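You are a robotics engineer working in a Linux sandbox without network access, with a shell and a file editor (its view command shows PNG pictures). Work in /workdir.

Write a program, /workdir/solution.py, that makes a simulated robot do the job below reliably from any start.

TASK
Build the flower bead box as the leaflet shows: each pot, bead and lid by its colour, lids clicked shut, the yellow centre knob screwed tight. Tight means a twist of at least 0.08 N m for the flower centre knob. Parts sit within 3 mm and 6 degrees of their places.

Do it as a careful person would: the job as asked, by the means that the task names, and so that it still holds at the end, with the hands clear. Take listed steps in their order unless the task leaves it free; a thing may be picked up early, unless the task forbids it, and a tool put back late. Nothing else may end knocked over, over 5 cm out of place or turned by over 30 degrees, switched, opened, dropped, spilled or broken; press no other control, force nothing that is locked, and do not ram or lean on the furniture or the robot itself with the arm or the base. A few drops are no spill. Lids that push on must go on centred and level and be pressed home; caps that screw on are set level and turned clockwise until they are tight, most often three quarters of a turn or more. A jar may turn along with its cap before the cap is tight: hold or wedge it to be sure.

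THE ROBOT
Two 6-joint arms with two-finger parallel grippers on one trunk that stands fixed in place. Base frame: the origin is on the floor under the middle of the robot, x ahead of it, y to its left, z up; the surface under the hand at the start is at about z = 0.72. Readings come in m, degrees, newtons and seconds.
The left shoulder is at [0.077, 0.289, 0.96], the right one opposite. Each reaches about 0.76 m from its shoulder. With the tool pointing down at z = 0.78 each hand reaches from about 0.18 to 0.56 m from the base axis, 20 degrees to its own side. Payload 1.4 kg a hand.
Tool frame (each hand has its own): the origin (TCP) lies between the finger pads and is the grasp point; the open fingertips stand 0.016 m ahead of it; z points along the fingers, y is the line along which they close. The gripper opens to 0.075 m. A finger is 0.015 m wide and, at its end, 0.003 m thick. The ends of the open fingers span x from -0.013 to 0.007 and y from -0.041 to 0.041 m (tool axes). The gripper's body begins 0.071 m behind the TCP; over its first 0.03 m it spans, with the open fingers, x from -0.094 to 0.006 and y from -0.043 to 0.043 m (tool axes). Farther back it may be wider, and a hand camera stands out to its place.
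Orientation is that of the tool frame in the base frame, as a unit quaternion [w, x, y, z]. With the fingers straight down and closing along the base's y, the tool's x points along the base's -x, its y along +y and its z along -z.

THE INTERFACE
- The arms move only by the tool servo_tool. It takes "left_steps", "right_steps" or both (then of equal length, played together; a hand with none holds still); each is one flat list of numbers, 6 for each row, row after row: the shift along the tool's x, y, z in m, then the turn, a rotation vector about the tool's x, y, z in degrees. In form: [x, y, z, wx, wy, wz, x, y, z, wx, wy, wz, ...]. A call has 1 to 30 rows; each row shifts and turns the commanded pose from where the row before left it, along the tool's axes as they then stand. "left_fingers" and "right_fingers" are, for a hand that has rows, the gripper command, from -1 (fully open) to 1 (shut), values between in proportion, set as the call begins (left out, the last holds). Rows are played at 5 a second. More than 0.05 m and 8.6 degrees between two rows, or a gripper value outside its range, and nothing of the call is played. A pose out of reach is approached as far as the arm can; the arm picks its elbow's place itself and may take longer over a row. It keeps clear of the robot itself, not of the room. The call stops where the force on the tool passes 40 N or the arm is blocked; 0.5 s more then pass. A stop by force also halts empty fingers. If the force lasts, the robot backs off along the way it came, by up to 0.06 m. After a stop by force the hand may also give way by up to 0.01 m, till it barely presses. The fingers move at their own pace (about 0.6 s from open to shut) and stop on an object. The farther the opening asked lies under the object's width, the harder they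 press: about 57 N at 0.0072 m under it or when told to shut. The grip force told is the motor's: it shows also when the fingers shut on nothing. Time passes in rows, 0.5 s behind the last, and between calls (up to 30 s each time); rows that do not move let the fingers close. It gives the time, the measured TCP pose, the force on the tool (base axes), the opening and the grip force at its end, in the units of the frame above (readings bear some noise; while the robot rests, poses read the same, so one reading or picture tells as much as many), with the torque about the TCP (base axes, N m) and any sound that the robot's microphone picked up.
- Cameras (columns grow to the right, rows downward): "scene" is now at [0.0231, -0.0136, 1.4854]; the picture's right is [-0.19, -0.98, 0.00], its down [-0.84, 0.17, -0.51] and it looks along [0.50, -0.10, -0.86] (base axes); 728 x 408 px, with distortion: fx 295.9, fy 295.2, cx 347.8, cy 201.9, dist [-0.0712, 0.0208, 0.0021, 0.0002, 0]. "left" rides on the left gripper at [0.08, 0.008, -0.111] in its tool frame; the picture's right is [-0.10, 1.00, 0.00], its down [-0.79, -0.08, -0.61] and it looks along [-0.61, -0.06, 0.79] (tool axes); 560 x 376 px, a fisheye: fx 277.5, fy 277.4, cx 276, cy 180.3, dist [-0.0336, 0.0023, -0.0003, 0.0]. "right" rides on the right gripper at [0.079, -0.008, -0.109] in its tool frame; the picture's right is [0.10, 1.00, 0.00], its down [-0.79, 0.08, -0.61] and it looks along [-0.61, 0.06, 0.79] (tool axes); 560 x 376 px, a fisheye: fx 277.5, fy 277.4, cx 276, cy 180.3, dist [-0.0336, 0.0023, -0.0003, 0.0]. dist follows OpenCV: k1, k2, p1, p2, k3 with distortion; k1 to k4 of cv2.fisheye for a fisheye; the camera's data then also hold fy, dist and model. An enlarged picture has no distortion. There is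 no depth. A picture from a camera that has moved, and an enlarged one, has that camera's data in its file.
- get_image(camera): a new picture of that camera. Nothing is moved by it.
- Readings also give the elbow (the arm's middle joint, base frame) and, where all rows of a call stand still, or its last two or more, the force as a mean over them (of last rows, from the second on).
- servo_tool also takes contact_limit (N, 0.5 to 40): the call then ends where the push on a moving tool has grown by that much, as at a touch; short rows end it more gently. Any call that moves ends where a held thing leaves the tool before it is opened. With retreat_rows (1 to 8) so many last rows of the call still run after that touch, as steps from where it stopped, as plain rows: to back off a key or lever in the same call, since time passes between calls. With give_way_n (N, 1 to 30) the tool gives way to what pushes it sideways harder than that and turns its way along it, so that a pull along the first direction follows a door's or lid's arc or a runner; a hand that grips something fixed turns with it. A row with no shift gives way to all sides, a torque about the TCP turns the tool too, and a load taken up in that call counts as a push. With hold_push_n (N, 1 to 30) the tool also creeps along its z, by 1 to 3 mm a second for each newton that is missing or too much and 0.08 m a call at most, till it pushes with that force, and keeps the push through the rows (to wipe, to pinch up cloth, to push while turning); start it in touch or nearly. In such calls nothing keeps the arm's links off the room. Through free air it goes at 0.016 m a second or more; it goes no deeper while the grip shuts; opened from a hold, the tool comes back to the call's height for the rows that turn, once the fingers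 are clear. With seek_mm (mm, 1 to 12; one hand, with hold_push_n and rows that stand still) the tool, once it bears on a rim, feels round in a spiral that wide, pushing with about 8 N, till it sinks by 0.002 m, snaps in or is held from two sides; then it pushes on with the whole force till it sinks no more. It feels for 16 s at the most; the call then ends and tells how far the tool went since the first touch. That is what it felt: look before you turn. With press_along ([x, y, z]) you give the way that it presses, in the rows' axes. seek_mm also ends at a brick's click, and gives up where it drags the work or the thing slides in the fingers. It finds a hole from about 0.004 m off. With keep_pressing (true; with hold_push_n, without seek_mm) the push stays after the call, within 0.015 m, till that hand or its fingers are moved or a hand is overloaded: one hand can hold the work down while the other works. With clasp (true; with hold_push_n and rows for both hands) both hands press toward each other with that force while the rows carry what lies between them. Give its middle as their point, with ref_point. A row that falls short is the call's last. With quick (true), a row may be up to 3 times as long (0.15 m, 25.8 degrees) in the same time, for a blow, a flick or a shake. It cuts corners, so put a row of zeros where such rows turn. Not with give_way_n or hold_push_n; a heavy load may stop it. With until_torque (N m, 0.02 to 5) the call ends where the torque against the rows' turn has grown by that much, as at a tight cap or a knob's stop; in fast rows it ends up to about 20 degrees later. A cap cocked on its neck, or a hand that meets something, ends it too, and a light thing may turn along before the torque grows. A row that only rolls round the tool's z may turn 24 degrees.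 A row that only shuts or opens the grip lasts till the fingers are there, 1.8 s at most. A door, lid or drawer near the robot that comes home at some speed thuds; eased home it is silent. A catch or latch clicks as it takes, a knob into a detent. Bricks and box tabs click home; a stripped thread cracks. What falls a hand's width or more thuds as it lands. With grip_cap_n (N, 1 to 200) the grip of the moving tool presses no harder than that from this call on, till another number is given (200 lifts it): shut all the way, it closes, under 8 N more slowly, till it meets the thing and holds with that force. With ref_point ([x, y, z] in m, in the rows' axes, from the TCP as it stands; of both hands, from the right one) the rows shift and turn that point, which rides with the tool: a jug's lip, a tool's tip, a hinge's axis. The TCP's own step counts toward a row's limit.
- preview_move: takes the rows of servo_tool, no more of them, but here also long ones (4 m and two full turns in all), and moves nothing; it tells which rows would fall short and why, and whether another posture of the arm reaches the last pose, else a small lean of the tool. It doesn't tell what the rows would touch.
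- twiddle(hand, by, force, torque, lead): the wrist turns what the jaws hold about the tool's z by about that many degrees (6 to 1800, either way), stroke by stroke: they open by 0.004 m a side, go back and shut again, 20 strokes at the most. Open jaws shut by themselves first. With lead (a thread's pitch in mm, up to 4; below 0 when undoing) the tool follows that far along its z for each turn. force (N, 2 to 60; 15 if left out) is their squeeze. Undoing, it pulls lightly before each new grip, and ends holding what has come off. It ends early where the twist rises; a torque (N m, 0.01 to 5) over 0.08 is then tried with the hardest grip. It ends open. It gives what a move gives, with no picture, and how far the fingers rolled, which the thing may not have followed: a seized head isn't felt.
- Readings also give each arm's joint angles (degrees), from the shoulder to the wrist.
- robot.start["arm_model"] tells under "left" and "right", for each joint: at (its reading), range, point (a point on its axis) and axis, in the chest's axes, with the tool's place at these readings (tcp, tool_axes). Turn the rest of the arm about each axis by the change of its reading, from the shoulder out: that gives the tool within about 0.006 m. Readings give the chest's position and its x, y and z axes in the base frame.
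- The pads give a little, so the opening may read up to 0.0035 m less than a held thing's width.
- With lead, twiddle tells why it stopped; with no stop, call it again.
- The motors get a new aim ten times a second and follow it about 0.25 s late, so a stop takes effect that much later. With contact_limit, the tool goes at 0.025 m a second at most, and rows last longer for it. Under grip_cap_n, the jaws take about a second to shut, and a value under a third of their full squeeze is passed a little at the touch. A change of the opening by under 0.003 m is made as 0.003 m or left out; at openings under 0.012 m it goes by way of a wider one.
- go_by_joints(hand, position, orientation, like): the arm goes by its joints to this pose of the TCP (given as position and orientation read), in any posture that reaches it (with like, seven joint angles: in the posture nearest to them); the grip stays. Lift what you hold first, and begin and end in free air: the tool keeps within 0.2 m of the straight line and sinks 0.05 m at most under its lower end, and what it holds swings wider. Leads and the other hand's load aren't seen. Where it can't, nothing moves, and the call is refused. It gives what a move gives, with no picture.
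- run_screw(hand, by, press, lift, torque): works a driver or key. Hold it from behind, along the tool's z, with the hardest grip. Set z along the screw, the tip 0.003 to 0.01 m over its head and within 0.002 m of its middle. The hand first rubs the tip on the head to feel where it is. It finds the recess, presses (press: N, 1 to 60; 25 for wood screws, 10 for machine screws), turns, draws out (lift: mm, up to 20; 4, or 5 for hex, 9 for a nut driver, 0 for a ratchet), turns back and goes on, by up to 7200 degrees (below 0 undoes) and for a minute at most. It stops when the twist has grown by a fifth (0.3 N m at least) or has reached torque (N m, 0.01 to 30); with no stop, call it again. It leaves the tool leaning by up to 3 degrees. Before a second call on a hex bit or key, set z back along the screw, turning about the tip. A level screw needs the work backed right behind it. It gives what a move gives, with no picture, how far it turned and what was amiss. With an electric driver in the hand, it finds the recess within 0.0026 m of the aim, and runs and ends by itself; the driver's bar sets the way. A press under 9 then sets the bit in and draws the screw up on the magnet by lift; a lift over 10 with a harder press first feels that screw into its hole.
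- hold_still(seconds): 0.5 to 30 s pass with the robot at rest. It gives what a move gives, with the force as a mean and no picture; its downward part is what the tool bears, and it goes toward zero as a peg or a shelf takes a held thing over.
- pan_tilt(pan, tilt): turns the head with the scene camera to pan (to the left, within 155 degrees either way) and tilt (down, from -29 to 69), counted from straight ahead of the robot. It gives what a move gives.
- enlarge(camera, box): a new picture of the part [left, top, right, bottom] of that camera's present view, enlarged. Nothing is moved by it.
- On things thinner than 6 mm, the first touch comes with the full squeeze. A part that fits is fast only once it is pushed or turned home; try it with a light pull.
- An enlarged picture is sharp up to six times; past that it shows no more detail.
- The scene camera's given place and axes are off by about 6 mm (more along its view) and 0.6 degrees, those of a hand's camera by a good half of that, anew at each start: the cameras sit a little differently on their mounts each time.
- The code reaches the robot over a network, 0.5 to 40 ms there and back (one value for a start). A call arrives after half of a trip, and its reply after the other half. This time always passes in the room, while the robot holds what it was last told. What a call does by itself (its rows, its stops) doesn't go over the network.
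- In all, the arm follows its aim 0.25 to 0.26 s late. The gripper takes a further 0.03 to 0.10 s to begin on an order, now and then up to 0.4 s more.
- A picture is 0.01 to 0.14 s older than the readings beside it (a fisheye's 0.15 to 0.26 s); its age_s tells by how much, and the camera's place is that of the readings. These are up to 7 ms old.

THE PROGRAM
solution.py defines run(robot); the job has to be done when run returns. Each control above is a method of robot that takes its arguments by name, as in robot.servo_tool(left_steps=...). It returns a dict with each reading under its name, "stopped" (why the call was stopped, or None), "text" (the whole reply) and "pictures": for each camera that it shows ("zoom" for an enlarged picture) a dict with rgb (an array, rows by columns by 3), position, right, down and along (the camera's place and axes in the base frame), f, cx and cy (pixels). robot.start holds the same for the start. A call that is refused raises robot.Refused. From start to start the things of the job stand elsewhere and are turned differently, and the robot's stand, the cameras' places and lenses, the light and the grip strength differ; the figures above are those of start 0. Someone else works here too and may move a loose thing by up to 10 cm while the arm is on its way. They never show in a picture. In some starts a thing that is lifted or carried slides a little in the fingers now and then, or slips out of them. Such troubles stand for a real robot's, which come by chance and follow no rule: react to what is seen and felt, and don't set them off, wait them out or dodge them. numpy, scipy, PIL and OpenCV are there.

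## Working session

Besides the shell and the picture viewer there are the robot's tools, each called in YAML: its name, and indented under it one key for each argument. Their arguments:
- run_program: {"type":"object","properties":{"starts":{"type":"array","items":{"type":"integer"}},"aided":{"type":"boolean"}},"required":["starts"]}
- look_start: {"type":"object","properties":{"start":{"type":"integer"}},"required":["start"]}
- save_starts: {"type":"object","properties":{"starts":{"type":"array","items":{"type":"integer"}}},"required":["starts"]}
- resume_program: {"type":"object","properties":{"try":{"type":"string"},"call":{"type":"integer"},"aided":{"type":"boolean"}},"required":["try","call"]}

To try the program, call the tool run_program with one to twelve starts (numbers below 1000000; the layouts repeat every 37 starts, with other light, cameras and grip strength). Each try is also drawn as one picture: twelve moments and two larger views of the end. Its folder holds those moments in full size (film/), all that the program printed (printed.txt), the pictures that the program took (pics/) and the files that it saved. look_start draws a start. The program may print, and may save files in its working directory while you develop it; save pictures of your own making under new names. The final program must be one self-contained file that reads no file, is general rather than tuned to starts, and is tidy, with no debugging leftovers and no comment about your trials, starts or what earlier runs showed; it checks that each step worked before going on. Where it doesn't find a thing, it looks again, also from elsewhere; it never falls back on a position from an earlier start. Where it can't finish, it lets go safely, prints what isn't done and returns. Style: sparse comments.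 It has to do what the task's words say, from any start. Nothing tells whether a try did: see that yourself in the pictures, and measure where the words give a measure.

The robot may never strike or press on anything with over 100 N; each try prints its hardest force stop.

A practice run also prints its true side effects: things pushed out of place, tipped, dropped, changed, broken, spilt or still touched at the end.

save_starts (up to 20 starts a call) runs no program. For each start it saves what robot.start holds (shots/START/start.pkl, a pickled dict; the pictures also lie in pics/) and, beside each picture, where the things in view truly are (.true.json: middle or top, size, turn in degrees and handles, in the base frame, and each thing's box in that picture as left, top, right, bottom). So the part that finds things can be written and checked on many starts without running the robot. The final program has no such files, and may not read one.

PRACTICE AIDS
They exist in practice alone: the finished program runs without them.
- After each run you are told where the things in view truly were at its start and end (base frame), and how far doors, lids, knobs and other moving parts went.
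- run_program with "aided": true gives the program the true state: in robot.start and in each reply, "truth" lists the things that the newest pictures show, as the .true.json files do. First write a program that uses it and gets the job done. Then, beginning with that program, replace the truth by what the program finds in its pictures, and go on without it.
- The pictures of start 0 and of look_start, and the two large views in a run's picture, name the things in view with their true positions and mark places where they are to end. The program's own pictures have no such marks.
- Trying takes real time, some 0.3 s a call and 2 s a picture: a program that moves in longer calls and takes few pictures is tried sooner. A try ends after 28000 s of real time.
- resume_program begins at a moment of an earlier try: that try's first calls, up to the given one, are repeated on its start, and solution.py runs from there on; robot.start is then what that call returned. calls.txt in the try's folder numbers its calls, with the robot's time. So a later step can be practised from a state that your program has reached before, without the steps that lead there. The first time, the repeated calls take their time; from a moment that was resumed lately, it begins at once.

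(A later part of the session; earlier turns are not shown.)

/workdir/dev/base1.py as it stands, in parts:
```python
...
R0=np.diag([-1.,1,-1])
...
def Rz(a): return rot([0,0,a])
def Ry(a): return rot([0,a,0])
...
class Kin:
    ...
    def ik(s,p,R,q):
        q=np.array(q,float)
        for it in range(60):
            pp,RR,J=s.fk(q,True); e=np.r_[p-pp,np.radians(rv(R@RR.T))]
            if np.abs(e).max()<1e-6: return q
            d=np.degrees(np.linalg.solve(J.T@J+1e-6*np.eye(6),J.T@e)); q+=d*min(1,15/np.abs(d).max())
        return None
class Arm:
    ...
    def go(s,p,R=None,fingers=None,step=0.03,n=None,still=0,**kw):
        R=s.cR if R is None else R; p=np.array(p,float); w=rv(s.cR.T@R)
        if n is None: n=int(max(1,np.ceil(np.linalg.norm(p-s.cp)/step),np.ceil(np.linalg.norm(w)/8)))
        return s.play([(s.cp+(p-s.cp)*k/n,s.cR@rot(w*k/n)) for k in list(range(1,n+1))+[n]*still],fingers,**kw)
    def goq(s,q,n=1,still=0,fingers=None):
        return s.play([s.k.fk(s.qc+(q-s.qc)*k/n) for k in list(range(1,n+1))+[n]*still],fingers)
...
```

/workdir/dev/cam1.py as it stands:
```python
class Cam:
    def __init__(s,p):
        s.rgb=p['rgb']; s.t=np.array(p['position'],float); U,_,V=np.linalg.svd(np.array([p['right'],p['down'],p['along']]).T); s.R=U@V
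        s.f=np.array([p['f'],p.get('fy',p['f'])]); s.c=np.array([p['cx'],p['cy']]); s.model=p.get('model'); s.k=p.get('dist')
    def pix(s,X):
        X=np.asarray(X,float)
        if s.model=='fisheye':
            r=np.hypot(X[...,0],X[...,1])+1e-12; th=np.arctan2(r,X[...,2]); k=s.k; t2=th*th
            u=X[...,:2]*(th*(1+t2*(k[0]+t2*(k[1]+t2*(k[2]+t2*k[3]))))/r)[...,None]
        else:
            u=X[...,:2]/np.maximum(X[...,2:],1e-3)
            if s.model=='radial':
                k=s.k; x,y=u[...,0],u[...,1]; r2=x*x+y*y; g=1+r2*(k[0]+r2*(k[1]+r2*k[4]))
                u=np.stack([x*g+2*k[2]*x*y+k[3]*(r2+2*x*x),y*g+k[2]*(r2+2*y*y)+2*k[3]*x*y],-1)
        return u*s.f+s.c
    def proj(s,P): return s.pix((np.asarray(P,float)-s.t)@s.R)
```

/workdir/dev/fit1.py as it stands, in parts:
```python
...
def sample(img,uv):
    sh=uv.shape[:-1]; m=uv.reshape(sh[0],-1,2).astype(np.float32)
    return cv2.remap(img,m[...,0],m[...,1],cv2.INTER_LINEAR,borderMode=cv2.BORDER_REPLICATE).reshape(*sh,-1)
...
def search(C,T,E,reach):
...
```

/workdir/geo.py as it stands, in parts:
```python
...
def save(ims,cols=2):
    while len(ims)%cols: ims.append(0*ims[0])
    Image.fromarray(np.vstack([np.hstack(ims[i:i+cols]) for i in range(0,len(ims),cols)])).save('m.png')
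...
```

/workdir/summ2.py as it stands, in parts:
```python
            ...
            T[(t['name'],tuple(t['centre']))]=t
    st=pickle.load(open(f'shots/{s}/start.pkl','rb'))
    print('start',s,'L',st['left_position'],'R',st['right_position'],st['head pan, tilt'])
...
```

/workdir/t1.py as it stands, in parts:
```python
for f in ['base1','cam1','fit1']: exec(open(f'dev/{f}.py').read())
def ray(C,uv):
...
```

run_program:
  starts: [4]

```text
start 4: the program ran to its end; ended at 57 s after 33 calls; force stops 0; side effects: none; picture: runs/011_start4/film.png
truly, at the start (base frame, m): flower box foot middle [0.526, -0.08, 0.751], turned -90.0 degrees; round bead middle [0.39, 0.131, 0.728], turned -159.0 degrees; petal pot middle [0.45, 0.203, 0.738], turned -120.0 degrees; petal pot middle [0.534, 0.253, 0.738], turned -7.0 degrees; round bead middle [0.475, -0.218, 0.734], turned -97.0 degrees; round bead middle [0.409, -0.167, 0.734], turned 93.0 degrees; petal pot middle [0.539, 0.162, 0.738], turned -105.0 degrees; petal pot middle [0.539, 0.073, 0.738], turned -70.0 degrees; round bead middle [0.411, -0.01, 0.734], turned -160.0 degrees; petal pot middle [0.5, 0.342, 0.738], turned 54.0 degrees; round bead middle [0.445, 0.135, 0.734], turned -90.0 degrees; petal lid middle [0.449, -0.307, 0.738], turned -75.0 degrees; petal lid middle [0.535, -0.412, 0.738], turned -125.0 degrees; petal lid middle [0.539, -0.234, 0.738], turned -100.0 degrees; petal lid middle [0.541, -0.309, 0.738], turned -17.0 degrees; petal lid middle [0.449, -0.388, 0.738], turned -110.0 degrees
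truly, at the end (base frame, m): flower box foot middle [0.526, -0.08, 0.751], turned -90.0 degrees; round bead middle [0.39, 0.131, 0.728], turned -159.0 degrees; petal pot middle [0.45, 0.203, 0.738], turned -120.0 degrees; petal pot middle [0.534, 0.253, 0.738], turned -7.0 degrees; round bead middle [0.475, -0.218, 0.734], turned -97.0 degrees; round bead middle [0.409, -0.167, 0.734], turned 93.0 degrees; petal pot middle [0.539, 0.162, 0.738], turned -105.0 degrees; petal pot middle [0.539, 0.073, 0.738], turned -70.0 degrees; round bead middle [0.411, -0.01, 0.734], turned -160.0 degrees; petal pot middle [0.5, 0.342, 0.738], turned 54.0 degrees; round bead middle [0.445, 0.135, 0.734], turned -90.0 degrees; petal lid middle [0.449, -0.307, 0.738], turned -75.0 degrees; petal lid middle [0.535, -0.412, 0.738], turned -125.0 degrees; petal lid middle [0.539, -0.234, 0.738], turned -100.0 degrees; petal lid middle [0.541, -0.309, 0.738], turned -17.0 degrees; petal lid middle [0.449, -0.388, 0.738], turned -110.0 degrees
 mid [-0.14 -0.26 -0.02 -0.08  0.01 -0.13] half [ 0.5  -0.88  0.72  0.79  0.84  0.58]
time_s: 24.8
right_position: [0.2781, -0.2505, 0.8515]
right_orientation: [-0.007, -0.088, 0.996, 0.007]
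right_wrist_force: [0.3, -0.7, -3.4]
right_finger_gap: 0.0
right_grip_force: 42.0
right_joint angles: [11.8, 7.5, 0.0, 127.4, 45.8, 89.1, 1.7]
gbj right t 24.8 err mm [-1.9 -0.5 -8.5] qc-q [ 0.55 -1.25 -0.95  1.52  0.89  0.65] q [ 11.79   7.51 127.39  45.8   89.11   1.69] tau [-0.14  0.61  0.45 -0.26  0.05 -0.07] gap 0.0 
after gbj mid [-0.   -0.13 -0.14  0.08  0.04  0.09] half [ 0.45 -0.92  0.96  0.65  0.73  0.67]
c right t 34.5 err mm [3.1 1.1 4.5] qc-q [ 0.33  0.93  0.33 -0.67  0.77  0.65] q [ 12.01  24.64 135.36  19.42  89.23   1.7 ] tau [-0.16 -0.42 -0.08  0.26  0.08 -0.08] gap 0.0 
time_s: 38.0
right_position: [0.283, -0.2491, 0.7357]
right_orientation: [0.002, -0.09, 0.996, 0.006]
right_wrist_force: [-1.7, -0.7, 17.3]
right_mean force: [-1.31, -0.74, 15.31]
right_finger_gap: 0.0
right_grip_force: 41.4
right_joint angles: [12.0, 27.8, 0.0, 135.4, 16.4, 89.3, 1.7]
right joints allow a turn about the tool's z of: [120.0, -130.0]
push right t 38.0 err mm [ 3.   0.9 -9.3] qc-q [ 0.32 -2.22  0.25  2.3   0.69  0.64] q [ 12.02  27.79 135.44  16.45  89.31   1.7 ] tau [-0.05 -3.34 -0.79  1.04 -0.03 -0.03] gap 0.0 
still right t 39.5 err mm [ 3.   0.9 -9.3] qc-q [ 0.32 -2.22  0.25  2.3   0.69  0.64] q [ 12.02  27.79 135.44  16.45  89.31   1.7 ] tau [-0.04 -3.39 -1.04  0.88 -0.04 -0.08] gap 0.0 
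time_s: 39.5
right_position: [0.283, -0.2491, 0.7357]
right_orientation: [0.002, -0.09, 0.996, 0.006]
right_wrist_force: [-1.0, -0.7, 16.9]
right_mean force: [-1.82, -0.59, 17.64]
right_finger_gap: 0.0
right_grip_force: 42.0
right_joint angles: [12.0, 27.8, 0.0, 135.4, 16.4, 89.3, 1.7]
after push, assumed measured mid [-0.38 -1.94 -2.03  3.36 -0.59 -0.67] half [ 0.46 -1.    0.82  0.82  0.81  0.61]
gbj right t 49.5 err mm [ 2.2  0.8 -7.1] qc-q [ 0.44 -0.6  -1.05  2.4   0.87  0.64] q [ 11.91   6.86 127.49  44.91  89.13   1.7 ] tau [-0.18  0.45  0.34 -0.23  0.09 -0.11] gap 0.0 
after gbj mid [ 0.1  -0.18  0.02 -0.04  0.23  0.09] half [ 0.45 -1.06  1.15  0.47  0.77  0.56]
{'position': array([ 0.2097, -0.2721,  0.9698]), 'right': array([-0.2697,  0.9628,  0.0167]), 'down': array([0.7601, 0.2023, 0.6175]), 'along': array([ 0.5912,  0.1792, -0.7863]), 'f': 277.5, 'cx': 276.0, 'cy': 180.3, 'fy': 277.4, 'dist': array([-0.0336,  0.0023, -0.0003,  0.    ]), 'model': 'fisheye', 'age_s': 0.197}
```

```bash
cd /workdir; head -32 runs/011_start4/printed.txt | cut -c1-900; cat runs/011_start4/calls.txt | tr '\n' ';'
```

```text
a right t 2.2 err mm [2.5 4.6 6.1] qc-q [-0.56  0.67  0.96 -0.88  0.38 -0.83] q [ 12.9    5.59 125.48  48.19  89.62   3.18] tau [ 0.48 -0.66 -0.49  0.28 -0.38  0.15] gap 0.0749 
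{'stopped': None, 'text': 'every row is in reach', 'every row is in reach': ''}
cp [ 0.28 -0.25  0.86]
right hand would fall short: row 1 (row 1: joint 4 at its end (1 is at the shoulder); short by 0.351 m and 0.0 degrees; no clear posture reaches the last pose from here)
base mid [ 0.17 -0.23 -0.09 -0.    0.14  0.01] half [ 0.44 -0.92  0.96  0.59  0.77  0.76]
b right t 11.7 err mm [1.2 0.2 4.5] qc-q [ 0.35  0.87  0.3  -0.88  0.62  0.56] q [ 11.99  17.6  133.87  28.25  89.39   1.79] tau [-0.16 -0.4  -0.31  0.1   0.04  0.01] gap 0.0 
time_s: 14.8
right_position: [0.2829, -0.2491, 0.7358]
right_orientation: [0.002, -0.089, 0.996, 0.006]
right_wrist_force: [0.1, 0.2, 2.1]
right_finger_gap: 0.0
right_grip_force: 41.7
right_joint angles: [12.0, 27.8, 0.0, 135.5, 16.5, 89.3, 1.8]
right joints allow a turn about the tool's z of: [120.0, -130.0]
stopped in row 3 (right hand): the force on the tool changed by as much as was asked; the commanded pose now lies on the row's line, as far along as the tool got
contact right t 14.8 err mm [ 2.9  0.9 55.8] qc-q [  0.33  12.85  -0.23 -12.31   0.69   0.54] q [ 12.01  27.76 135.45  16.49  89.31   1.8 ] tau [ 0.05 -0.51 -0.29  0.01  0.04 -0.  ] gap 0.0 stopped in row 3 (right hand): the force on the tool changed by as much as was asked; the commanded pose now lies on the row's line, as far along as the tool got
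after contact, assumed measured mid [-0.14 -0.26 -0.02 -0.08  0.01 -0.13] half [ 0.5  -0.88  0.72  0.79  0.84  0.58]
time_s: 24.8
right_position: [0.2781, -0.2505, 0.8515]
right_orientation: [-0.007, -0.088, 0.996, 0.007]
right_wrist_force: [0.3, -0.7, -3.4]
right_finger_gap: 0.0
right_grip_force: 42.0
right_joint angles: [11.8, 7.5, 0.0, 127.4, 45.8, 89.1, 1.7]
gbj right t 24.8 err mm [-1.9 -0.5 -8.5] qc-q [ 0.55 -1.25 -0.95  1.52  0.89  0.65] q [ 11.79   7.51 127.39  45.8   89.11   1.69] tau [-0.14  0.61  0.45 -0.26  0.05 -0.07] gap 0.0 
after gbj mid [-0.   -0.13 -0.14  0.08  0.04  0.09] half [ 0.45 -0.92  0.96  0.65  0.73  0.67]
c right t 34.5 err mm [3.1 1.1 4.5] qc-q [ 0.33  0.93  0.33 -0.67  0.77  0.65] q [ 12.01  24.64 135.36  19.42  89.23   1.7 ] tau [-0.16 -0.42 -0.08  0.26  0.08 -0.08] gap 0.0 
time_s: 38.0
right_position: [0.283, -0.2491, 0.7357]
right_orientation: [0.002, -0.09, 0.996, 0.006]
right_wrist_force: [-1.7, -0.7, 17.3]
right_mean force: [-1.31, -0.74, 15.31]
1 2.2 s servo_tool;2 2.2 s preview_move;3 2.2 s preview_move;4 3.5 s servo_tool;5 6.2 s servo_tool;6 7.4 s servo_tool;7 10.2 s servo_tool;8 11.7 s servo_tool;9 14.8 s servo_tool;10 16.1 s servo_tool;11 17.2 s servo_tool;12 20.0 s servo_tool;13 21.3 s servo_tool;14 24.0 s servo_tool;15 24.8 s go_by_joints;16 25.9 s servo_tool;17 28.7 s servo_tool;18 29.9 s servo_tool;19 32.7 s servo_tool;20 34.5 s servo_tool;21 38.0 s servo_tool;22 39.5 s hold_still;23 40.9 s servo_tool;24 42.0 s servo_tool;25 44.8 s servo_tool;26 46.0 s servo_tool;27 48.7 s servo_tool;28 49.5 s go_by_joints;29 50.7 s servo_tool;30 53.4 s servo_tool;31 54.6 s servo_tool;32 57.3 s servo_tool;33 57.4 s get_image;
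```

```bash
cd /workdir; cat dev/base1.py dev/cam1.py > solution.py; cat >> solution.py <<'E'
def run(robot):
    R=Arm(robot,'right'); L=Arm(robot,'left')
    for a,s in ((L,1),(R,-1)):
        q=a.k.ik(np.array([0.26,0.49*s,0.97]),Rz(43*s)@R0,a.q); n=int(np.abs(q-a.qc).max()/5)+2
        a.goq(q,n,1)
    r=robot.pan_tilt(pan=0,tilt=60)
    out={}
    r=robot.get_image(camera='scene'); p=r['pictures']['scene']; out['full']=p; out['truth']=r.get('truth'); C=Cam(p)
    for i,y in enumerate((0.36,-0.03,-0.42)):
        uv=C.proj(np.array([[x,y+d,0.73] for x in (0.19,0.67) for d in (-0.21,0.21)])); lo,hi=uv.min(0),uv.max(0)
        r=robot.enlarge(camera='scene',box=[int(v) for v in (*lo,*hi)]); out[i]=r['pictures']['zoom']
    for h in ('left','right'): out[h]=robot.get_image(camera=h)['pictures'][h]
    for a,s in ((L,1),(R,-1)):
        a.go([0.30,0.28*s,0.90],Rz(-20*s)@Ry(25)@R0,still=2)
        out[a.h+'_f']=dict(robot.enlarge(camera=a.h,box=[180,100,372,228])['pictures']['zoom'],tcp=(a.p,a.R,a.q,a.gap))
        out[a.h+'_ff']=dict(robot.get_image(camera=a.h)['pictures'][a.h],tcp=(a.p,a.R,a.q,a.gap))
        a.go(a.cp,fingers=-0.0,n=4)
        out[a.h+'_g']=dict(robot.enlarge(camera=a.h,box=[180,100,372,228])['pictures']['zoom'],tcp=(a.p,a.R,a.q,a.gap))
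    pickle.dump(out,open('out.pkl','wb'))
    if abs(robot.start['left_position'][1]-0.1001)<1e-3:
        for y in (0.0,0.15):
            for yaw in range(-165,70,15):
                L.go([0.34,y,0.79],Rz(yaw)@R0)
                res=[]
                for z in (0.745,0.79):
                    d=L.cR.T@np.array([-0.007,0,0]); rows=list(L.cR.T@np.array([-0.04,0,z-0.79]))+[0,0,0]+(list(d)+[0,0,0])*25
                    res.append(robot.preview_move(left_steps=[float(v) for v in rows])['text'][:150])
                print(y,yaw,*res,sep='\n   ')
            L.go([0.34,y,0.79],Rz(-50)@R0)
        print('\n'*30)
E
```

```text
(no output)
```

run_program:
  starts: [0,2,6,7,9,12,15,16]
  aided: true

```text
start 0: the program ran to its end; ended at 60 s after 117 calls; force stops 0; side effects: none; picture: runs/012_start0/film.png
truly, at the start (base frame, m): flower box foot middle [0.526, -0.08, 0.751], turned -90.0 degrees; round bead middle [0.475, 0.065, 0.734], turned -155.0 degrees; petal pot middle [0.45, 0.203, 0.738], turned -120.0 degrees; petal pot middle [0.535, 0.246, 0.738], turned -50.0 degrees; round bead middle [0.37, -0.25, 0.728], turned 59.0 degrees; round bead middle [0.353, -0.205, 0.728], turned -62.0 degrees; petal pot middle [0.539, 0.162, 0.738], turned -105.0 degrees; petal pot middle [0.539, 0.073, 0.738], turned -70.0 degrees; round bead middle [0.377, 0.061, 0.728], turned 74.0 degrees; petal pot middle [0.43, 0.29, 0.738], turned 36.0 degrees; round bead middle [0.394, 0.107, 0.729], turned -93.0 degrees; petal lid middle [0.449, -0.307, 0.738], turned -75.0 degrees; petal lid middle [0.535, -0.412, 0.738], turned -125.0 degrees; petal lid middle [0.539, -0.234, 0.738], turned -100.0 degrees; petal lid middle [0.54, -0.323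, 0.738], turned -65.0 degrees; petal lid middle [0.449, -0.388, 0.738], turned -110.0 degrees
truly, at the end (base frame, m): flower box foot middle [0.526, -0.08, 0.751], turned -90.0 degrees; round bead middle [0.475, 0.065, 0.734], turned -155.0 degrees; petal pot middle [0.45, 0.203, 0.738], turned -120.0 degrees; petal pot middle [0.535, 0.246, 0.738], turned -50.0 degrees; round bead middle [0.37, -0.25, 0.728], turned 59.0 degrees; round bead middle [0.353, -0.205, 0.728], turned -62.0 degrees; petal pot middle [0.539, 0.162, 0.738], turned -105.0 degrees; petal pot middle [0.539, 0.073, 0.738], turned -70.0 degrees; round bead middle [0.377, 0.061, 0.728], turned 74.0 degrees; petal pot middle [0.43, 0.29, 0.738], turned 36.0 degrees; round bead middle [0.394, 0.107, 0.729], turned -93.0 degrees; petal lid middle [0.449, -0.307, 0.738], turned -75.0 degrees; petal lid middle [0.535, -0.412, 0.738], turned -125.0 degrees; petal lid middle [0.539, -0.234, 0.738], turned -100.0 degrees; petal lid middle [0.54, -0.323, 0.738], turned -65.0 degrees; petal lid middle [0.449, -0.388, 0.738], turned -110.0 degrees
, 21, 22, 23, 24, 25, 26 (row 11: the arm would meet the robot's body; short by 
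   left hand would fall short: row 18, 19, 20, 21, 22, 23, 24, 25, 26 (row 18: the arm would meet the robot's body; short by 0.007 m and 0.0 degrees; no 
0.15
   -30
   left hand would fall short: row 9, 10, 11, 12, 13, 14, 15, 16, 17, 18, 19, 20, 21, 22, 23, 24, 25, 26 (row 9: the arm would meet the robot's body; sho
   left hand would fall short: row 19, 20, 21, 22, 23, 24, 25, 26 (row 19: the arm would meet the robot's body; short by 0.007 m and 0.0 degrees; no clea
0.15
   -15
   left hand would fall short: row 8, 9, 10, 11, 12, 13, 14, 15, 16, 17, 18, 19, 20, 21, 22, 23, 24, 25, 26 (row 8: the arm would meet the robot's body; 
   left hand would fall short: row 20, 21, 22, 23, 24, 25, 26 (row 20: the arm would meet the robot's body; short by 0.006 m and 0.0 degrees; no clear po
0.15
   0
   left hand would fall short: row 8, 9, 10, 11, 12, 13, 14, 15, 16, 17, 18, 19, 20, 21, 22, 23, 24, 25, 26 (row 8: the arm would meet the robot's body; 
   left hand would fall short: row 20, 21, 22, 23, 24, 25, 26 (row 20: the arm would meet the robot's body; short by 0.006 m and 0.0 degrees; no clear po
0.15
   15
   left hand would fall short: row 9, 10, 11, 12, 13, 14, 15, 16, 17, 18, 19, 20, 21, 22, 23, 24, 25, 26 (row 9: the arm would meet the robot's body; sho
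   left hand would fall short: row 18, 19, 20, 21, 22, 23, 24, 25, 26 (row 18: the arm would meet the robot's body; short by 0.005 m and 0.0 degrees; no 
0.15
   30
   left hand would fall short: row 10, 11, 12, 13, 14, 15, 16, 17, 18, 19, 20, 21, 22, 23, 24, 25, 26 (row 10: the arm would meet the robot's body; short
   left hand would fall short: row 17, 18, 19, 20, 21, 22, 23, 24, 25, 26 (row 17: the arm would meet the robot's body; short by 0.006 m and 0.0 degrees;
0.15
   45
   left hand would fall short: row 12, 13, 14, 15, 16, 17, 18, 19, 20, 21, 22, 23, 24, 25, 26 (row 12: the arm would meet the robot's body; short by 0.00
   left hand would fall short: row 16, 17, 18, 19, 20, 21, 22, 23, 24, 25, 26 (row 16: the arm would meet the robot's body; short by 0.004 m and 0.0 degr
0.15
   60
   left hand would fall short: row 15, 16, 17, 18, 19, 20, 21, 22, 23, 24, 25, 26 (row 15: the arm would meet the robot's body; short by 0.01 m and 0.0 d
   left hand would fall short: row 16, 17, 18, 19, 20, 21, 22, 23, 24, 25, 26 (row 16: the arm would meet the robot's body; short by 0.007 m and 0.0 degr

start 2: the program ran to its end; ended at 15 s after 19 calls; force stops 0; side effects: none; picture: runs/012_start2/film.png
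truly, at the start (base frame, m): flower box foot middle [0.526, 0.07, 0.751], turned -90.0 degrees; round bead middle [0.424, 0.218, 0.734], turned 5.0 degrees; petal pot middle [0.45, 0.353, 0.738], turned -120.0 degrees; petal pot middle [0.535, 0.396, 0.738], turned -50.0 degrees; round bead middle [0.358, -0.111, 0.728], turned -20.0 degrees; round bead middle [0.435, -0.045, 0.734], turned -90.0 degrees; petal pot middle [0.539, 0.312, 0.738], turned -105.0 degrees; petal pot middle [0.539, 0.223, 0.738], turned -70.0 degrees; round bead middle [0.435, 0.185, 0.734], turned -90.0 degrees; petal pot middle [0.44, 0.448, 0.738], turned 11.0 degrees; round bead middle [0.478, 0.269, 0.734], turned 99.0 degrees; petal lid middle [0.435, -0.122, 0.738], turned -68.0 degrees; petal lid middle [0.535, -0.262, 0.738], turned -125.0 degrees; petal lid middle [0.523, -0.081, 0.738], turned -58.0 degrees; petal lid middle [0.54, -0.173, 0.738], turned -65.0 degrees; petal lid middle [0.449, -0.238, 0.738], turned -110.0 degrees
truly, at the end (base frame, m): flower box foot middle [0.526, 0.07, 0.751], turned -90.0 degrees; round bead middle [0.424, 0.218, 0.734], turned 5.0 degrees; petal pot middle [0.45, 0.353, 0.738], turned -120.0 degrees; petal pot middle [0.535, 0.396, 0.738], turned -50.0 degrees; round bead middle [0.358, -0.111, 0.728], turned -20.0 degrees; round bead middle [0.435, -0.045, 0.734], turned -90.0 degrees; petal pot middle [0.539, 0.312, 0.738], turned -105.0 degrees; petal pot middle [0.539, 0.223, 0.738], turned -70.0 degrees; round bead middle [0.435, 0.185, 0.734], turned -90.0 degrees; petal pot middle [0.44, 0.448, 0.738], turned 11.0 degrees; round bead middle [0.478, 0.269, 0.734], turned 99.0 degrees; petal lid middle [0.435, -0.122, 0.738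], turned -68.0 degrees; petal lid middle [0.535, -0.262, 0.738], turned -125.0 degrees; petal lid middle [0.523, -0.081, 0.738], turned -58.0 degrees; petal lid middle [0.54, -0.173, 0.738], turned -65.0 degrees; petal lid middle [0.449, -0.238, 0.738], turned -110.0 degrees

start 6: the program ran to its end; ended at 15 s after 19 calls; force stops 0; side effects: none; picture: runs/012_start6/film.png
truly, at the start (base frame, m): flower box foot middle [0.576, -0.08, 0.751], turned -90.0 degrees; round bead middle [0.469, 0.09, 0.734], turned -173.0 degrees; petal pot middle [0.5, 0.203, 0.738], turned -120.0 degrees; petal pot middle [0.585, 0.246, 0.738], turned -50.0 degrees; round bead middle [0.535, -0.252, 0.734], turned -7.0 degrees; round bead middle [0.442, -0.186, 0.729], turned 95.0 degrees; petal pot middle [0.589, 0.162, 0.738], turned -105.0 degrees; petal pot middle [0.589, 0.073, 0.738], turned -70.0 degrees; round bead middle [0.485, 0.035, 0.734], turned -90.0 degrees; petal pot middle [0.566, 0.342, 0.738], turned 36.0 degrees; round bead middle [0.464, 0.134, 0.734], turned 15.0 degrees; petal lid middle [0.499, -0.307, 0.738], turned -75.0 degrees; petal lid middle [0.589, -0.403, 0.738], turned 83.0 degrees; petal lid middle [0.588, -0.215, 0.738], turned -11.0 degrees; petal lid middle [0.59, -0.323, 0.738], turned -65.0 degrees; petal lid middle [0.499, -0.388, 0.738], turned -110.0 degrees
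truly, at the end (base frame, m): flower box foot middle [0.576, -0.08, 0.751], turned -90.0 degrees; round bead middle [0.469, 0.09, 0.734], turned -173.0 degrees; petal pot middle [0.5, 0.203, 0.738], turned -120.0 degrees; petal pot middle [0.585, 0.246, 0.738], turned -50.0 degrees; round bead middle [0.535, -0.252, 0.734], turned -7.0 degrees; round bead middle [0.442, -0.186, 0.729], turned 95.0 degrees; petal pot middle [0.589, 0.162, 0.738], turned -105.0 degrees; petal pot middle [0.589, 0.073, 0.738], turned -70.0 degrees; round bead middle [0.485, 0.035, 0.734], turned -90.0 degrees; petal pot middle [0.566, 0.342, 0.738], turned 36.0 degrees; round bead middle [0.464, 0.134, 0.734], turned 15.0 degrees; petal lid middle [0.499, -0.307, 0.738], turned -75.0 degrees; petal lid middle [0.589, -0.403, 0.738], turned 83.0 degrees; petal lid middle [0.588, -0.215, 0.738], turned -11.0 degrees; petal lid middle [0.59, -0.323, 0.738], turned -65.0 degrees; petal lid middle [0.499, -0.388, 0.738], turned -110.0 degrees

start 7: the program ran to its end; ended at 16 s after 19 calls; force stops 0; side effects: none; picture: runs/012_start7/film.png
truly, at the start (base frame, m): flower box foot middle [0.526, -0.08, 0.751], turned -90.0 degrees; round bead middle [0.3, 0.056, 0.728], turned 28.0 degrees; petal pot middle [0.45, 0.203, 0.738], turned -120.0 degrees; petal pot middle [0.549, 0.314, 0.738], turned 117.0 degrees; round bead middle [0.393, -0.225, 0.728], turned 91.0 degrees; round bead middle [0.389, -0.175, 0.729], turned -89.0 degrees; petal pot middle [0.539, 0.162, 0.738], turned -105.0 degrees; petal pot middle [0.504, 0.083, 0.738], turned -157.0 degrees; round bead middle [0.435, 0.035, 0.734], turned -90.0 degrees; petal pot middle [0.441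, 0.338, 0.738], turned 119.0 degrees; round bead middle [0.333, 0.148, 0.728], turned 41.0 degrees; petal lid middle [0.449, -0.307, 0.738], turned -75.0 degrees; petal lid middle [0.535, -0.412, 0.738], turned -125.0 degrees; petal lid middle [0.539, -0.234, 0.738], turned -100.0 degrees; petal lid middle [0.54, -0.323, 0.738], turned -65.0 degrees; petal lid middle [0.449, -0.388, 0.738], turned -110.0 degrees
truly, at the end (base frame, m): flower box foot middle [0.526, -0.08, 0.751], turned -90.0 degrees; round bead middle [0.3, 0.056, 0.728], turned 28.0 degrees; petal pot middle [0.45, 0.203, 0.738], turned -120.0 degrees; petal pot middle [0.549, 0.314, 0.738], turned 117.0 degrees; round bead middle [0.393, -0.225, 0.728], turned 91.0 degrees; round bead middle [0.389, -0.175, 0.729], turned -89.0 degrees; petal pot middle [0.539, 0.162, 0.738], turned -105.0 degrees; petal pot middle [0.504, 0.083, 0.738], turned -157.0 degrees; round bead middle [0.435, 0.035, 0.734], turned -90.0 degrees; petal pot middle [0.441, 0.338, 0.738], turned 119.0 degrees; round bead middle [0.333, 0.148, 0.728], turned 41.0 degrees; petal lid middle [0.449, -0.307, 0.738], turned -75.0 degrees; petal lid middle [0.535, -0.412, 0.738], turned -125.0 degrees; petal lid middle [0.539, -0.234, 0.738], turned -100.0 degrees; petal lid middle [0.54, -0.323, 0.738], turned -65.0 degrees; petal lid middle [0.449, -0.388, 0.738], turned -110.0 degrees

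start 9: the program ran to its end; ended at 19 s after 19 calls; force stops 0; side effects: none; picture: runs/012_start9/film.png
truly, at the start (base frame, m): flower box foot middle [0.476, -0.13, 0.751], turned -90.0 degrees; round bead middle [0.321, 0.044, 0.728], turned 120.0 degrees; petal pot middle [0.4, 0.153, 0.738], turned -120.0 degrees; petal pot middle [0.485, 0.196, 0.738], turned -50.0 degrees; round bead middle [0.333, -0.286, 0.728], turned -79.0 degrees; round bead middle [0.36, -0.22, 0.734], turned -132.0 degrees; petal pot middle [0.489, 0.112, 0.738], turned -105.0 degrees; petal pot middle [0.457, 0.015, 0.738], turned 46.0 degrees; round bead middle [0.385, -0.015, 0.734], turned -90.0 degrees; petal pot middle [0.408, 0.273, 0.738], turned 11.0 degrees; round bead middle [0.181, -0.022, 0.728], turned 90.0 degrees; petal lid middle [0.399, -0.357, 0.738], turned -75.0 degrees; petal lid middle [0.494, -0.477, 0.738], turned -73.0 degrees; petal lid middle [0.489, -0.284, 0.738], turned -100.0 degrees; petal lid middle [0.49, -0.373, 0.738], turned -65.0 degrees; petal lid middle [0.399, -0.438, 0.738], turned -110.0 degrees
truly, at the end (base frame, m): flower box foot middle [0.476, -0.13, 0.751], turned -90.0 degrees; round bead middle [0.321, 0.044, 0.728], turned 120.0 degrees; petal pot middle [0.4, 0.153, 0.738], turned -120.0 degrees; petal pot middle [0.485, 0.196, 0.738], turned -50.0 degrees; round bead middle [0.333, -0.286, 0.728], turned -79.0 degrees; round bead middle [0.36, -0.22, 0.734], turned -132.0 degrees; petal pot middle [0.489, 0.112, 0.738], turned -105.0 degrees; petal pot middle [0.457, 0.015, 0.738], turned 46.0 degrees; round bead middle [0.385, -0.015, 0.734], turned -90.0 degrees; petal pot middle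 [0.408, 0.273, 0.738], turned 11.0 degrees; round bead middle [0.181, -0.022, 0.728], turned 90.0 degrees; petal lid middle [0.399, -0.357, 0.738], turned -75.0 degrees; petal lid middle [0.494, -0.477, 0.738], turned -73.0 degrees; petal lid middle [0.489, -0.284, 0.738], turned -100.0 degrees; petal lid middle [0.49, -0.373, 0.738], turned -65.0 degrees; petal lid middle [0.399, -0.438, 0.738], turned -110.0 degrees

start 12: the program ran to its end; ended at 18 s after 19 calls; force stops 0; side effects: none; picture: runs/012_start12/film.png
truly, at the start (base frame, m): flower box foot middle [0.526, -0.08, 0.751], turned -90.0 degrees; round bead middle [0.316, 0.042, 0.728], turned -65.0 degrees; petal pot middle [0.432, 0.222, 0.738], turned 33.0 degrees; petal pot middle [0.549, 0.293, 0.738], turned -41.0 degrees; round bead middle [0.392, -0.233, 0.728], turned 30.0 degrees; round bead middle [0.482, -0.213, 0.734], turned 13.0 degrees; petal pot middle [0.539, 0.162, 0.738], turned -105.0 degrees; petal pot middle [0.539, 0.073, 0.738], turned -70.0 degrees; round bead middle [0.409, -0.016, 0.734], turned 61.0 degrees; petal pot middle [0.431, 0.343, 0.738], turned -13.0 degrees; round bead middle [0.482, 0.14, 0.734], turned 97.0 degrees; petal lid middle [0.449, -0.307, 0.738], turned -75.0 degrees; petal lid middle [0.535, -0.412, 0.738], turned -125.0 degrees; petal lid middle [0.539, -0.234, 0.738], turned -100.0 degrees; petal lid middle [0.54, -0.323, 0.738], turned -65.0 degrees; petal lid middle [0.449, -0.388, 0.738], turned -110.0 degrees
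truly, at the end (base frame, m): flower box foot middle [0.526, -0.08, 0.751], turned -90.0 degrees; round bead middle [0.316, 0.042, 0.728], turned -65.0 degrees; petal pot middle [0.432, 0.222, 0.738], turned 33.0 degrees; petal pot middle [0.549, 0.293, 0.738], turned -41.0 degrees; round bead middle [0.392, -0.233, 0.728], turned 30.0 degrees; round bead middle [0.482, -0.213, 0.734], turned 13.0 degrees; petal pot middle [0.539, 0.162, 0.738], turned -105.0 degrees; petal pot middle [0.539, 0.073, 0.738], turned -70.0 degrees; round bead middle [0.409, -0.016, 0.734], turned 61.0 degrees; petal pot middle [0.431, 0.343, 0.738], turned -13.0 degrees; round bead middle [0.482, 0.14, 0.734], turned 97.0 degrees; petal lid middle [0.449, -0.307, 0.738], turned -75.0 degrees; petal lid middle [0.535, -0.412, 0.738], turned -125.0 degrees; petal lid middle [0.539, -0.234, 0.738], turned -100.0 degrees; petal lid middle [0.54, -0.323, 0.738], turned -65.0 degrees; petal lid middle [0.449, -0.388, 0.738], turned -110.0 degrees

start 15: the program ran to its end; ended at 19 s after 19 calls; force stops 0; side effects: none; picture: runs/012_start15/film.png
truly, at the start (base frame, m): flower box foot middle [0.526, 0.02, 0.751], turned -90.0 degrees; round bead middle [0.344, 0.227, 0.728], turned -69.0 degrees; petal pot middle [0.44, 0.288, 0.738], turned -169.0 degrees; petal pot middle [0.528, 0.348, 0.738], turned 112.0 degrees; round bead middle [0.433, -0.106, 0.734], turned 167.0 degrees; round bead middle [0.36, -0.066, 0.729], turned 107.0 degrees; petal pot middle [0.528, 0.261, 0.738], turned 42.0 degrees; petal pot middle [0.539, 0.173, 0.738], turned -70.0 degrees; round bead middle [0.394, 0.118, 0.729], turned 148.0 degrees; petal pot middle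 [0.511, 0.436, 0.738], turned 136.0 degrees; round bead middle [0.364, 0.287, 0.728], turned -30.0 degrees; petal lid middle [0.449, -0.207, 0.738], turned -75.0 degrees; petal lid middle [0.535, -0.312, 0.738], turned -125.0 degrees; petal lid middle [0.539, -0.134, 0.738], turned -100.0 degrees; petal lid middle [0.54, -0.223, 0.738], turned -65.0 degrees; petal lid middle [0.449, -0.288, 0.738], turned -110.0 degrees
truly, at the end (base frame, m): flower box foot middle [0.526, 0.02, 0.751], turned -90.0 degrees; round bead middle [0.344, 0.227, 0.728], turned -69.0 degrees; petal pot middle [0.44, 0.288, 0.738], turned -169.0 degrees; petal pot middle [0.528, 0.348, 0.738], turned 112.0 degrees; round bead middle [0.433, -0.106, 0.734], turned 167.0 degrees; round bead middle [0.36, -0.066, 0.729], turned 107.0 degrees; petal pot middle [0.528, 0.261, 0.738], turned 42.0 degrees; petal pot middle [0.539, 0.173, 0.738], turned -70.0 degrees; round bead middle [0.394, 0.118, 0.729], turned 148.0 degrees; petal pot middle [0.511, 0.436, 0.738], turned 136.0 degrees; round bead middle [0.364, 0.287, 0.728], turned -30.0 degrees; petal lid middle [0.449, -0.207, 0.738], turned -75.0 degrees; petal lid middle [0.535, -0.312, 0.738], turned -125.0 degrees; petal lid middle [0.539, -0.134, 0.738], turned -100.0 degrees; petal lid middle [0.54, -0.223, 0.738], turned -65.0 degrees; petal lid middle [0.449, -0.288, 0.738], turned -110.0 degrees

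start 16: the program ran to its end; ended at 15 s after 19 calls; force stops 0; side effects: none; picture: runs/012_start16/film.png
truly, at the start (base frame, m): flower box foot middle [0.357, 0.077, 0.751], turned 84.0 degrees; round bead middle [0.363, 0.261, 0.734], turned -102.0 degrees; petal pot middle [0.4, 0.353, 0.738], turned -120.0 degrees; petal pot middle [0.49, 0.385, 0.738], turned 75.0 degrees; round bead middle [0.295, -0.153, 0.728], turned 82.0 degrees; round bead middle [0.302, -0.07, 0.728], turned 70.0 degrees; petal pot middle [0.489, 0.312, 0.738], turned -105.0 degrees; petal pot middle [0.489, 0.223, 0.738], turned -70.0 degrees; round bead middle [0.36, 0.202, 0.734], turned -75.0 degrees; petal pot middle [0.4, 0.48, 0.738], turned 59.0 degrees; round bead middle [0.313, 0.283, 0.728], turned 15.0 degrees; petal lid middle [0.399, -0.157, 0.738], turned -75.0 degrees; petal lid middle [0.485, -0.262, 0.738], turned -125.0 degrees; petal lid middle [0.489, -0.084, 0.738], turned -100.0 degrees; petal lid middle [0.49, -0.173, 0.738], turned -65.0 degrees; petal lid middle [0.399, -0.238, 0.738], turned -110.0 degrees
truly, at the end (base frame, m): flower box foot middle [0.357, 0.077, 0.751], turned 84.0 degrees; round bead middle [0.363, 0.261, 0.734], turned -102.0 degrees; petal pot middle [0.4, 0.353, 0.738], turned -120.0 degrees; petal pot middle [0.49, 0.385, 0.738], turned 75.0 degrees; round bead middle [0.295, -0.153, 0.728], turned 82.0 degrees; round bead middle [0.302, -0.07, 0.728], turned 70.0 degrees; petal pot middle [0.489, 0.312, 0.738], turned -105.0 degrees; petal pot middle [0.489, 0.223, 0.738], turned -70.0 degrees; round bead middle [0.36, 0.202, 0.734], turned -75.0 degrees; petal pot middle [0.4, 0.48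, 0.738], turned 59.0 degrees; round bead middle [0.313, 0.283, 0.728], turned 15.0 degrees; petal lid middle [0.399, -0.157, 0.738], turned -75.0 degrees; petal lid middle [0.485, -0.262, 0.738], turned -125.0 degrees; petal lid middle [0.489, -0.084, 0.738], turned -100.0 degrees; petal lid middle [0.49, -0.173, 0.738], turned -65.0 degrees; petal lid middle [0.399, -0.238, 0.738], turned -110.0 degrees
```

```bash
cd /workdir; python3 - <<'E'
import re,pickle
t=[l.strip() for l in open('runs/012_start0/printed.txt') if l.strip()]
for i in range(0,len(t)-3,4):
    o=[]
    for l in t[i+2:i+4]:
        m=re.search(r'row (\d+)',l); w=re.search(r'\(row \d+: ([a-z0-9 \']+)',l)
        o.append('%.3f %s'%(0.30-0.007*(int(m.group(1))-2),w.group(1)[-12:] if w else '?') if m else 'ok')
    print(t[i],t[i+1],o,end=' | ' if i%8==0 else '\n')
d=pickle.load(open('runs/012_start9/out.pkl','rb'))
for k in d:
    if k!='truth': print(k,d[k]['rgb'].shape,d[k]['f'],end='; ')
from PIL import Image
W=Image.new('RGB',(1500,1150))
for i in range(3): W.paste(Image.fromarray(d[i]['rgb']).resize((500,int(500*d[i]['rgb'].shape[0]/d[i]['rgb'].shape[1]))),(500*i,0))
W.paste(Image.fromarray(d['full']['rgb']),(0,400)); W.paste(Image.fromarray(d['left_ff']['rgb']),(740,400))
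for i,k in enumerate(['left_f','right_g']): W.paste(Image.fromarray(d[k]['rgb']),(600*i,790))
W.save('m.png')
E
```

```text
0.0 -165 ["0.265  robot's bod", "0.265  robot's bod"] | 0.0 -150 ["0.265  robot's bod", "0.265  robot's bod"]
0.0 -135 ["0.258 robot's body", "0.258 robot's body"] | 0.0 -120 ["0.251 robot's body", "0.251 robot's body"]
0.0 -105 ["0.230 robot's body", "0.230 robot's body"] | 0.0 -90 ["0.209 robot's body", "0.209 robot's body"]
0.0 -75 ["0.209 robot's body", "0.209 robot's body"] | 0.0 -60 ["0.209 robot's body", "0.209 robot's body"]
0.0 -45 ["0.230 robot's body", "0.202 robot's body"] | 0.0 -30 ["0.244 robot's body", "0.195 robot's body"]
0.0 -15 ["0.258 robot's body", "0.181 robot's body"] | 0.0 0 ["0.258 robot's body", "0.174 robot's body"]
0.0 15 ["0.258 robot's body", "0.181 robot's body"] | 0.0 30 ["0.251 robot's body", "0.188 robot's body"]
0.0 45 ["0.244 robot's body", "0.195 robot's body"] | 0.0 60 ["0.230 robot's body", "0.202 robot's body"]
0.15 -165 ["0.265  robot's bod", "0.265  robot's bod"] | 0.15 -150 ["0.265  robot's bod", "0.265  robot's bod"]
0.15 -135 ["0.251 robot's body", "0.251 robot's body"] | 0.15 -120 ["0.237 robot's body", "0.237 robot's body"]
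0.15 -105 ["0.216 robot's body", "0.216 robot's body"] | 0.15 -90 ["0.209 robot's body", "0.209 robot's body"]
0.15 -75 ["0.202 robot's body", "0.202 robot's body"] | 0.15 -60 ["0.223 robot's body", "0.202 robot's body"]
0.15 -45 ["0.237 robot's body", "0.188 robot's body"] | 0.15 -30 ["0.251 robot's body", "0.181 robot's body"]
0.15 -15 ["0.258 robot's body", "0.174 robot's body"] | 0.15 0 ["0.258 robot's body", "0.174 robot's body"]
0.15 15 ["0.251 robot's body", "0.188 robot's body"] | 0.15 30 ["0.244 robot's body", "0.195 robot's body"]
0.15 45 ["0.230 robot's body", "0.202 robot's body"] | 0.15 60 ["0.209 robot's body", "0.202 robot's body"]
full (408, 728, 3) 283.9; 0 (409, 728, 3) 784.2; 1 (409, 728, 3) 806.1; 2 (409, 728, 3) 780.4; left (376, 560, 3) 277.5; right (376, 560, 3) 277.5; left_f (560, 560, 3) 748.0; left_ff (376, 560, 3) 277.5; left_g (560, 560, 3) 748.0; right_f (560, 560, 3) 748.0; right_ff (376, 560, 3) 277.5; right_g (560, 560, 3) 748.0; 
```

View /workdir/m.png

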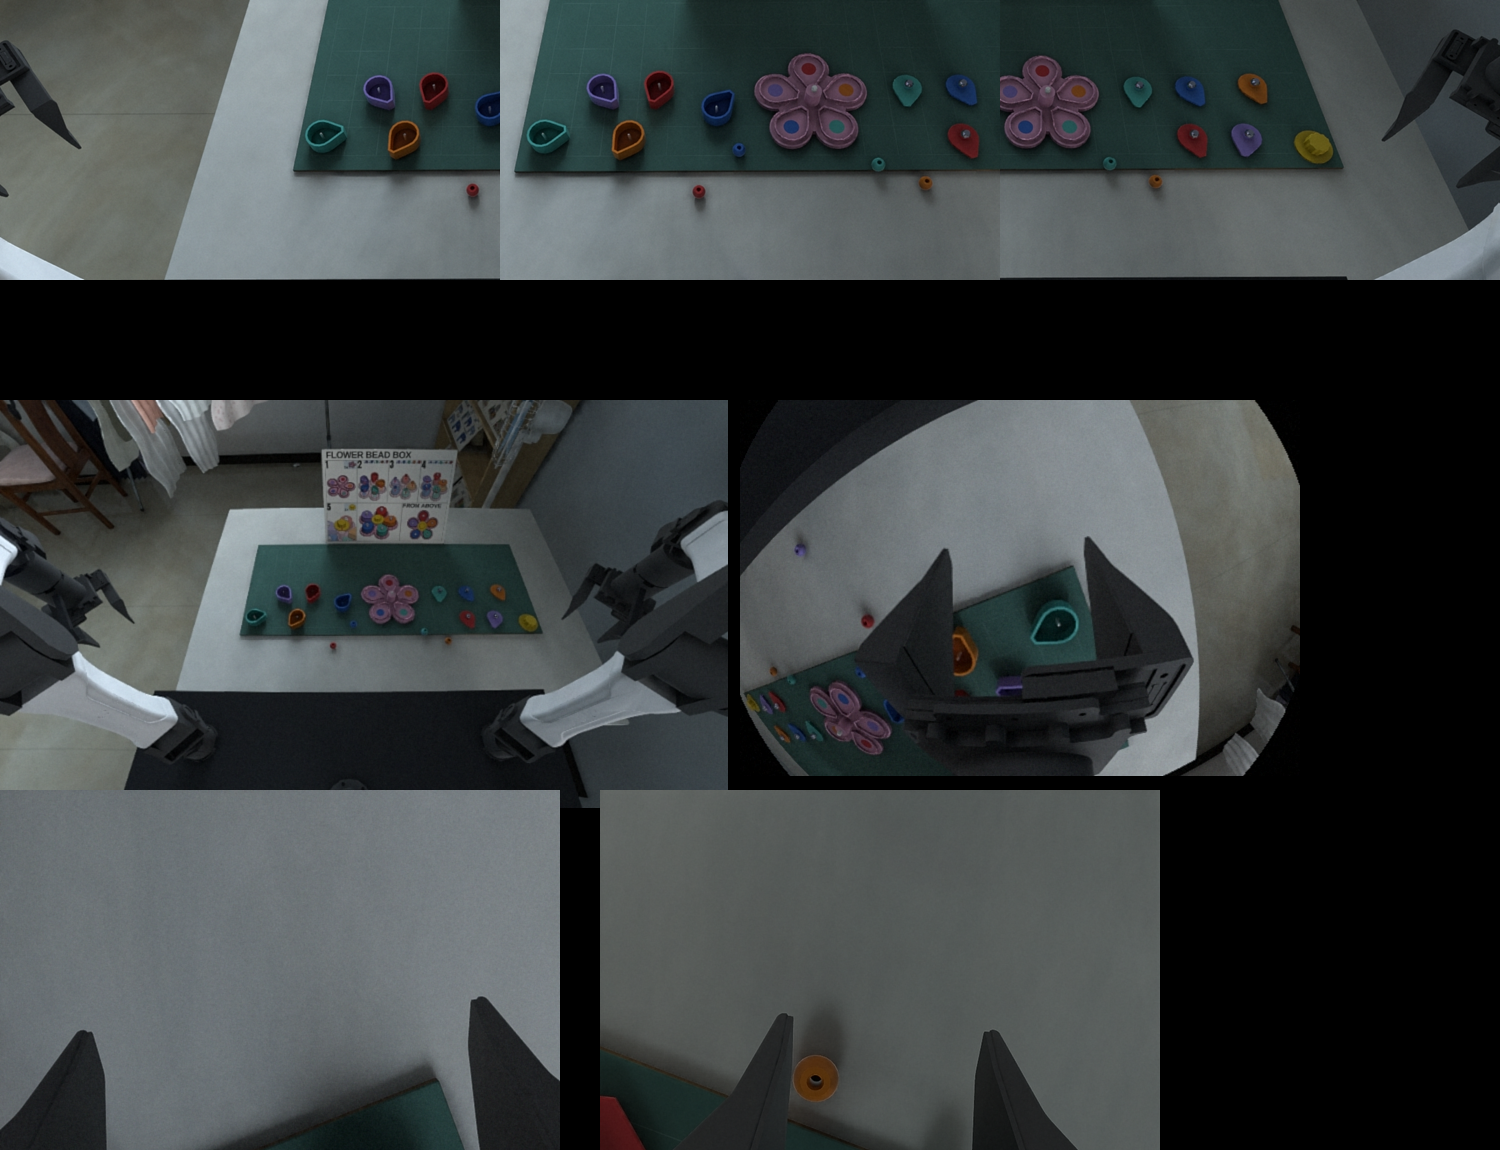

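```bash
cd /workdir; cat > t2.py <<'E'
for f in ['base1','cam1','fit1']: exec(open(f'dev/{f}.py').read())
import glob
W=np.full((900,1500,3),255,np.uint8)
pics=[]
for s in range(20):
    st=pickle.load(open(f'shots/{s}/start.pkl','rb'))
    for c in st['pictures']: pics.append((c,st['pictures'][c]))
n=0
for c,p in pics:
    C=Cam(p); g=np.stack(np.meshgrid(np.arange(0.2,0.62,0.002),np.arange(-0.5,0.5,0.002),[0.73]),-1)[:,:,0]
    uv=C.proj(g); ok=(uv>0).all(-1)&(uv[...,0]<C.rgb.shape[1]-1)&(uv[...,1]<C.rgb.shape[0]-1)
    px=sample(cv2.GaussianBlur(C.rgb,(0,0),0.8).astype(np.float32),uv)[ok]
    mx,mn=px.max(1),px.min(1); grey=px[((mx-mn)<0.25*mx)]; grey=grey[grey.mean(1)>0.7*np.percentile(grey.mean(1),90)]; w=np.median(grey,0)
    if n%7==0: print(c,w)
    n+=1
    hsv=cv2.cvtColor((px/w)[None].astype(np.float32),cv2.COLOR_RGB2HSV)[0]; col=np.clip(px/w*170,0,255)
    k=(hsv[:,1]>0.1)&(hsv[:,2]>0.15)
    h=((hsv[k,0]+60)%360*4).astype(int)
    W[(440-hsv[k,1]*430).astype(int),h]=col[k]; k2=hsv[k,1]>0.25
    W[np.clip(899-hsv[k,2]*300,450,899).astype(int)[k2],h[k2]]=col[k][k2]
for a in range(-60,300,20): cv2.putText(W,str(a%360),((a+60)*4,455),0,0.4,(0,0,0)); cv2.line(W,((a+60)*4,0),((a+60)*4,900),(200,200,200))
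for v in (0.2,0.4,0.6,0.8): cv2.line(W,(0,int(440-v*430)),(1500,int(440-v*430)),(200,200,200)); cv2.line(W,(0,int(899-v*300)),(1500,int(899-v*300)),(200,200,200))
Image.fromarray(W).save('m.png')
E
python3 t2.py
```

```text
scene [ 97.6875 106.25   108.8125]
right [135.708  131.     120.2812]
left [135.5625 134.     128.8125]
scene [124.     127.9883 126.    ]
right [143.     152.4404 151.979 ]
left [140.     144.4375 142.2173]
scene [ 90.      98.1572 100.2188]
right [119.2812 122.9062 117.    ]
left [178.1572 193.     192.1758]
```

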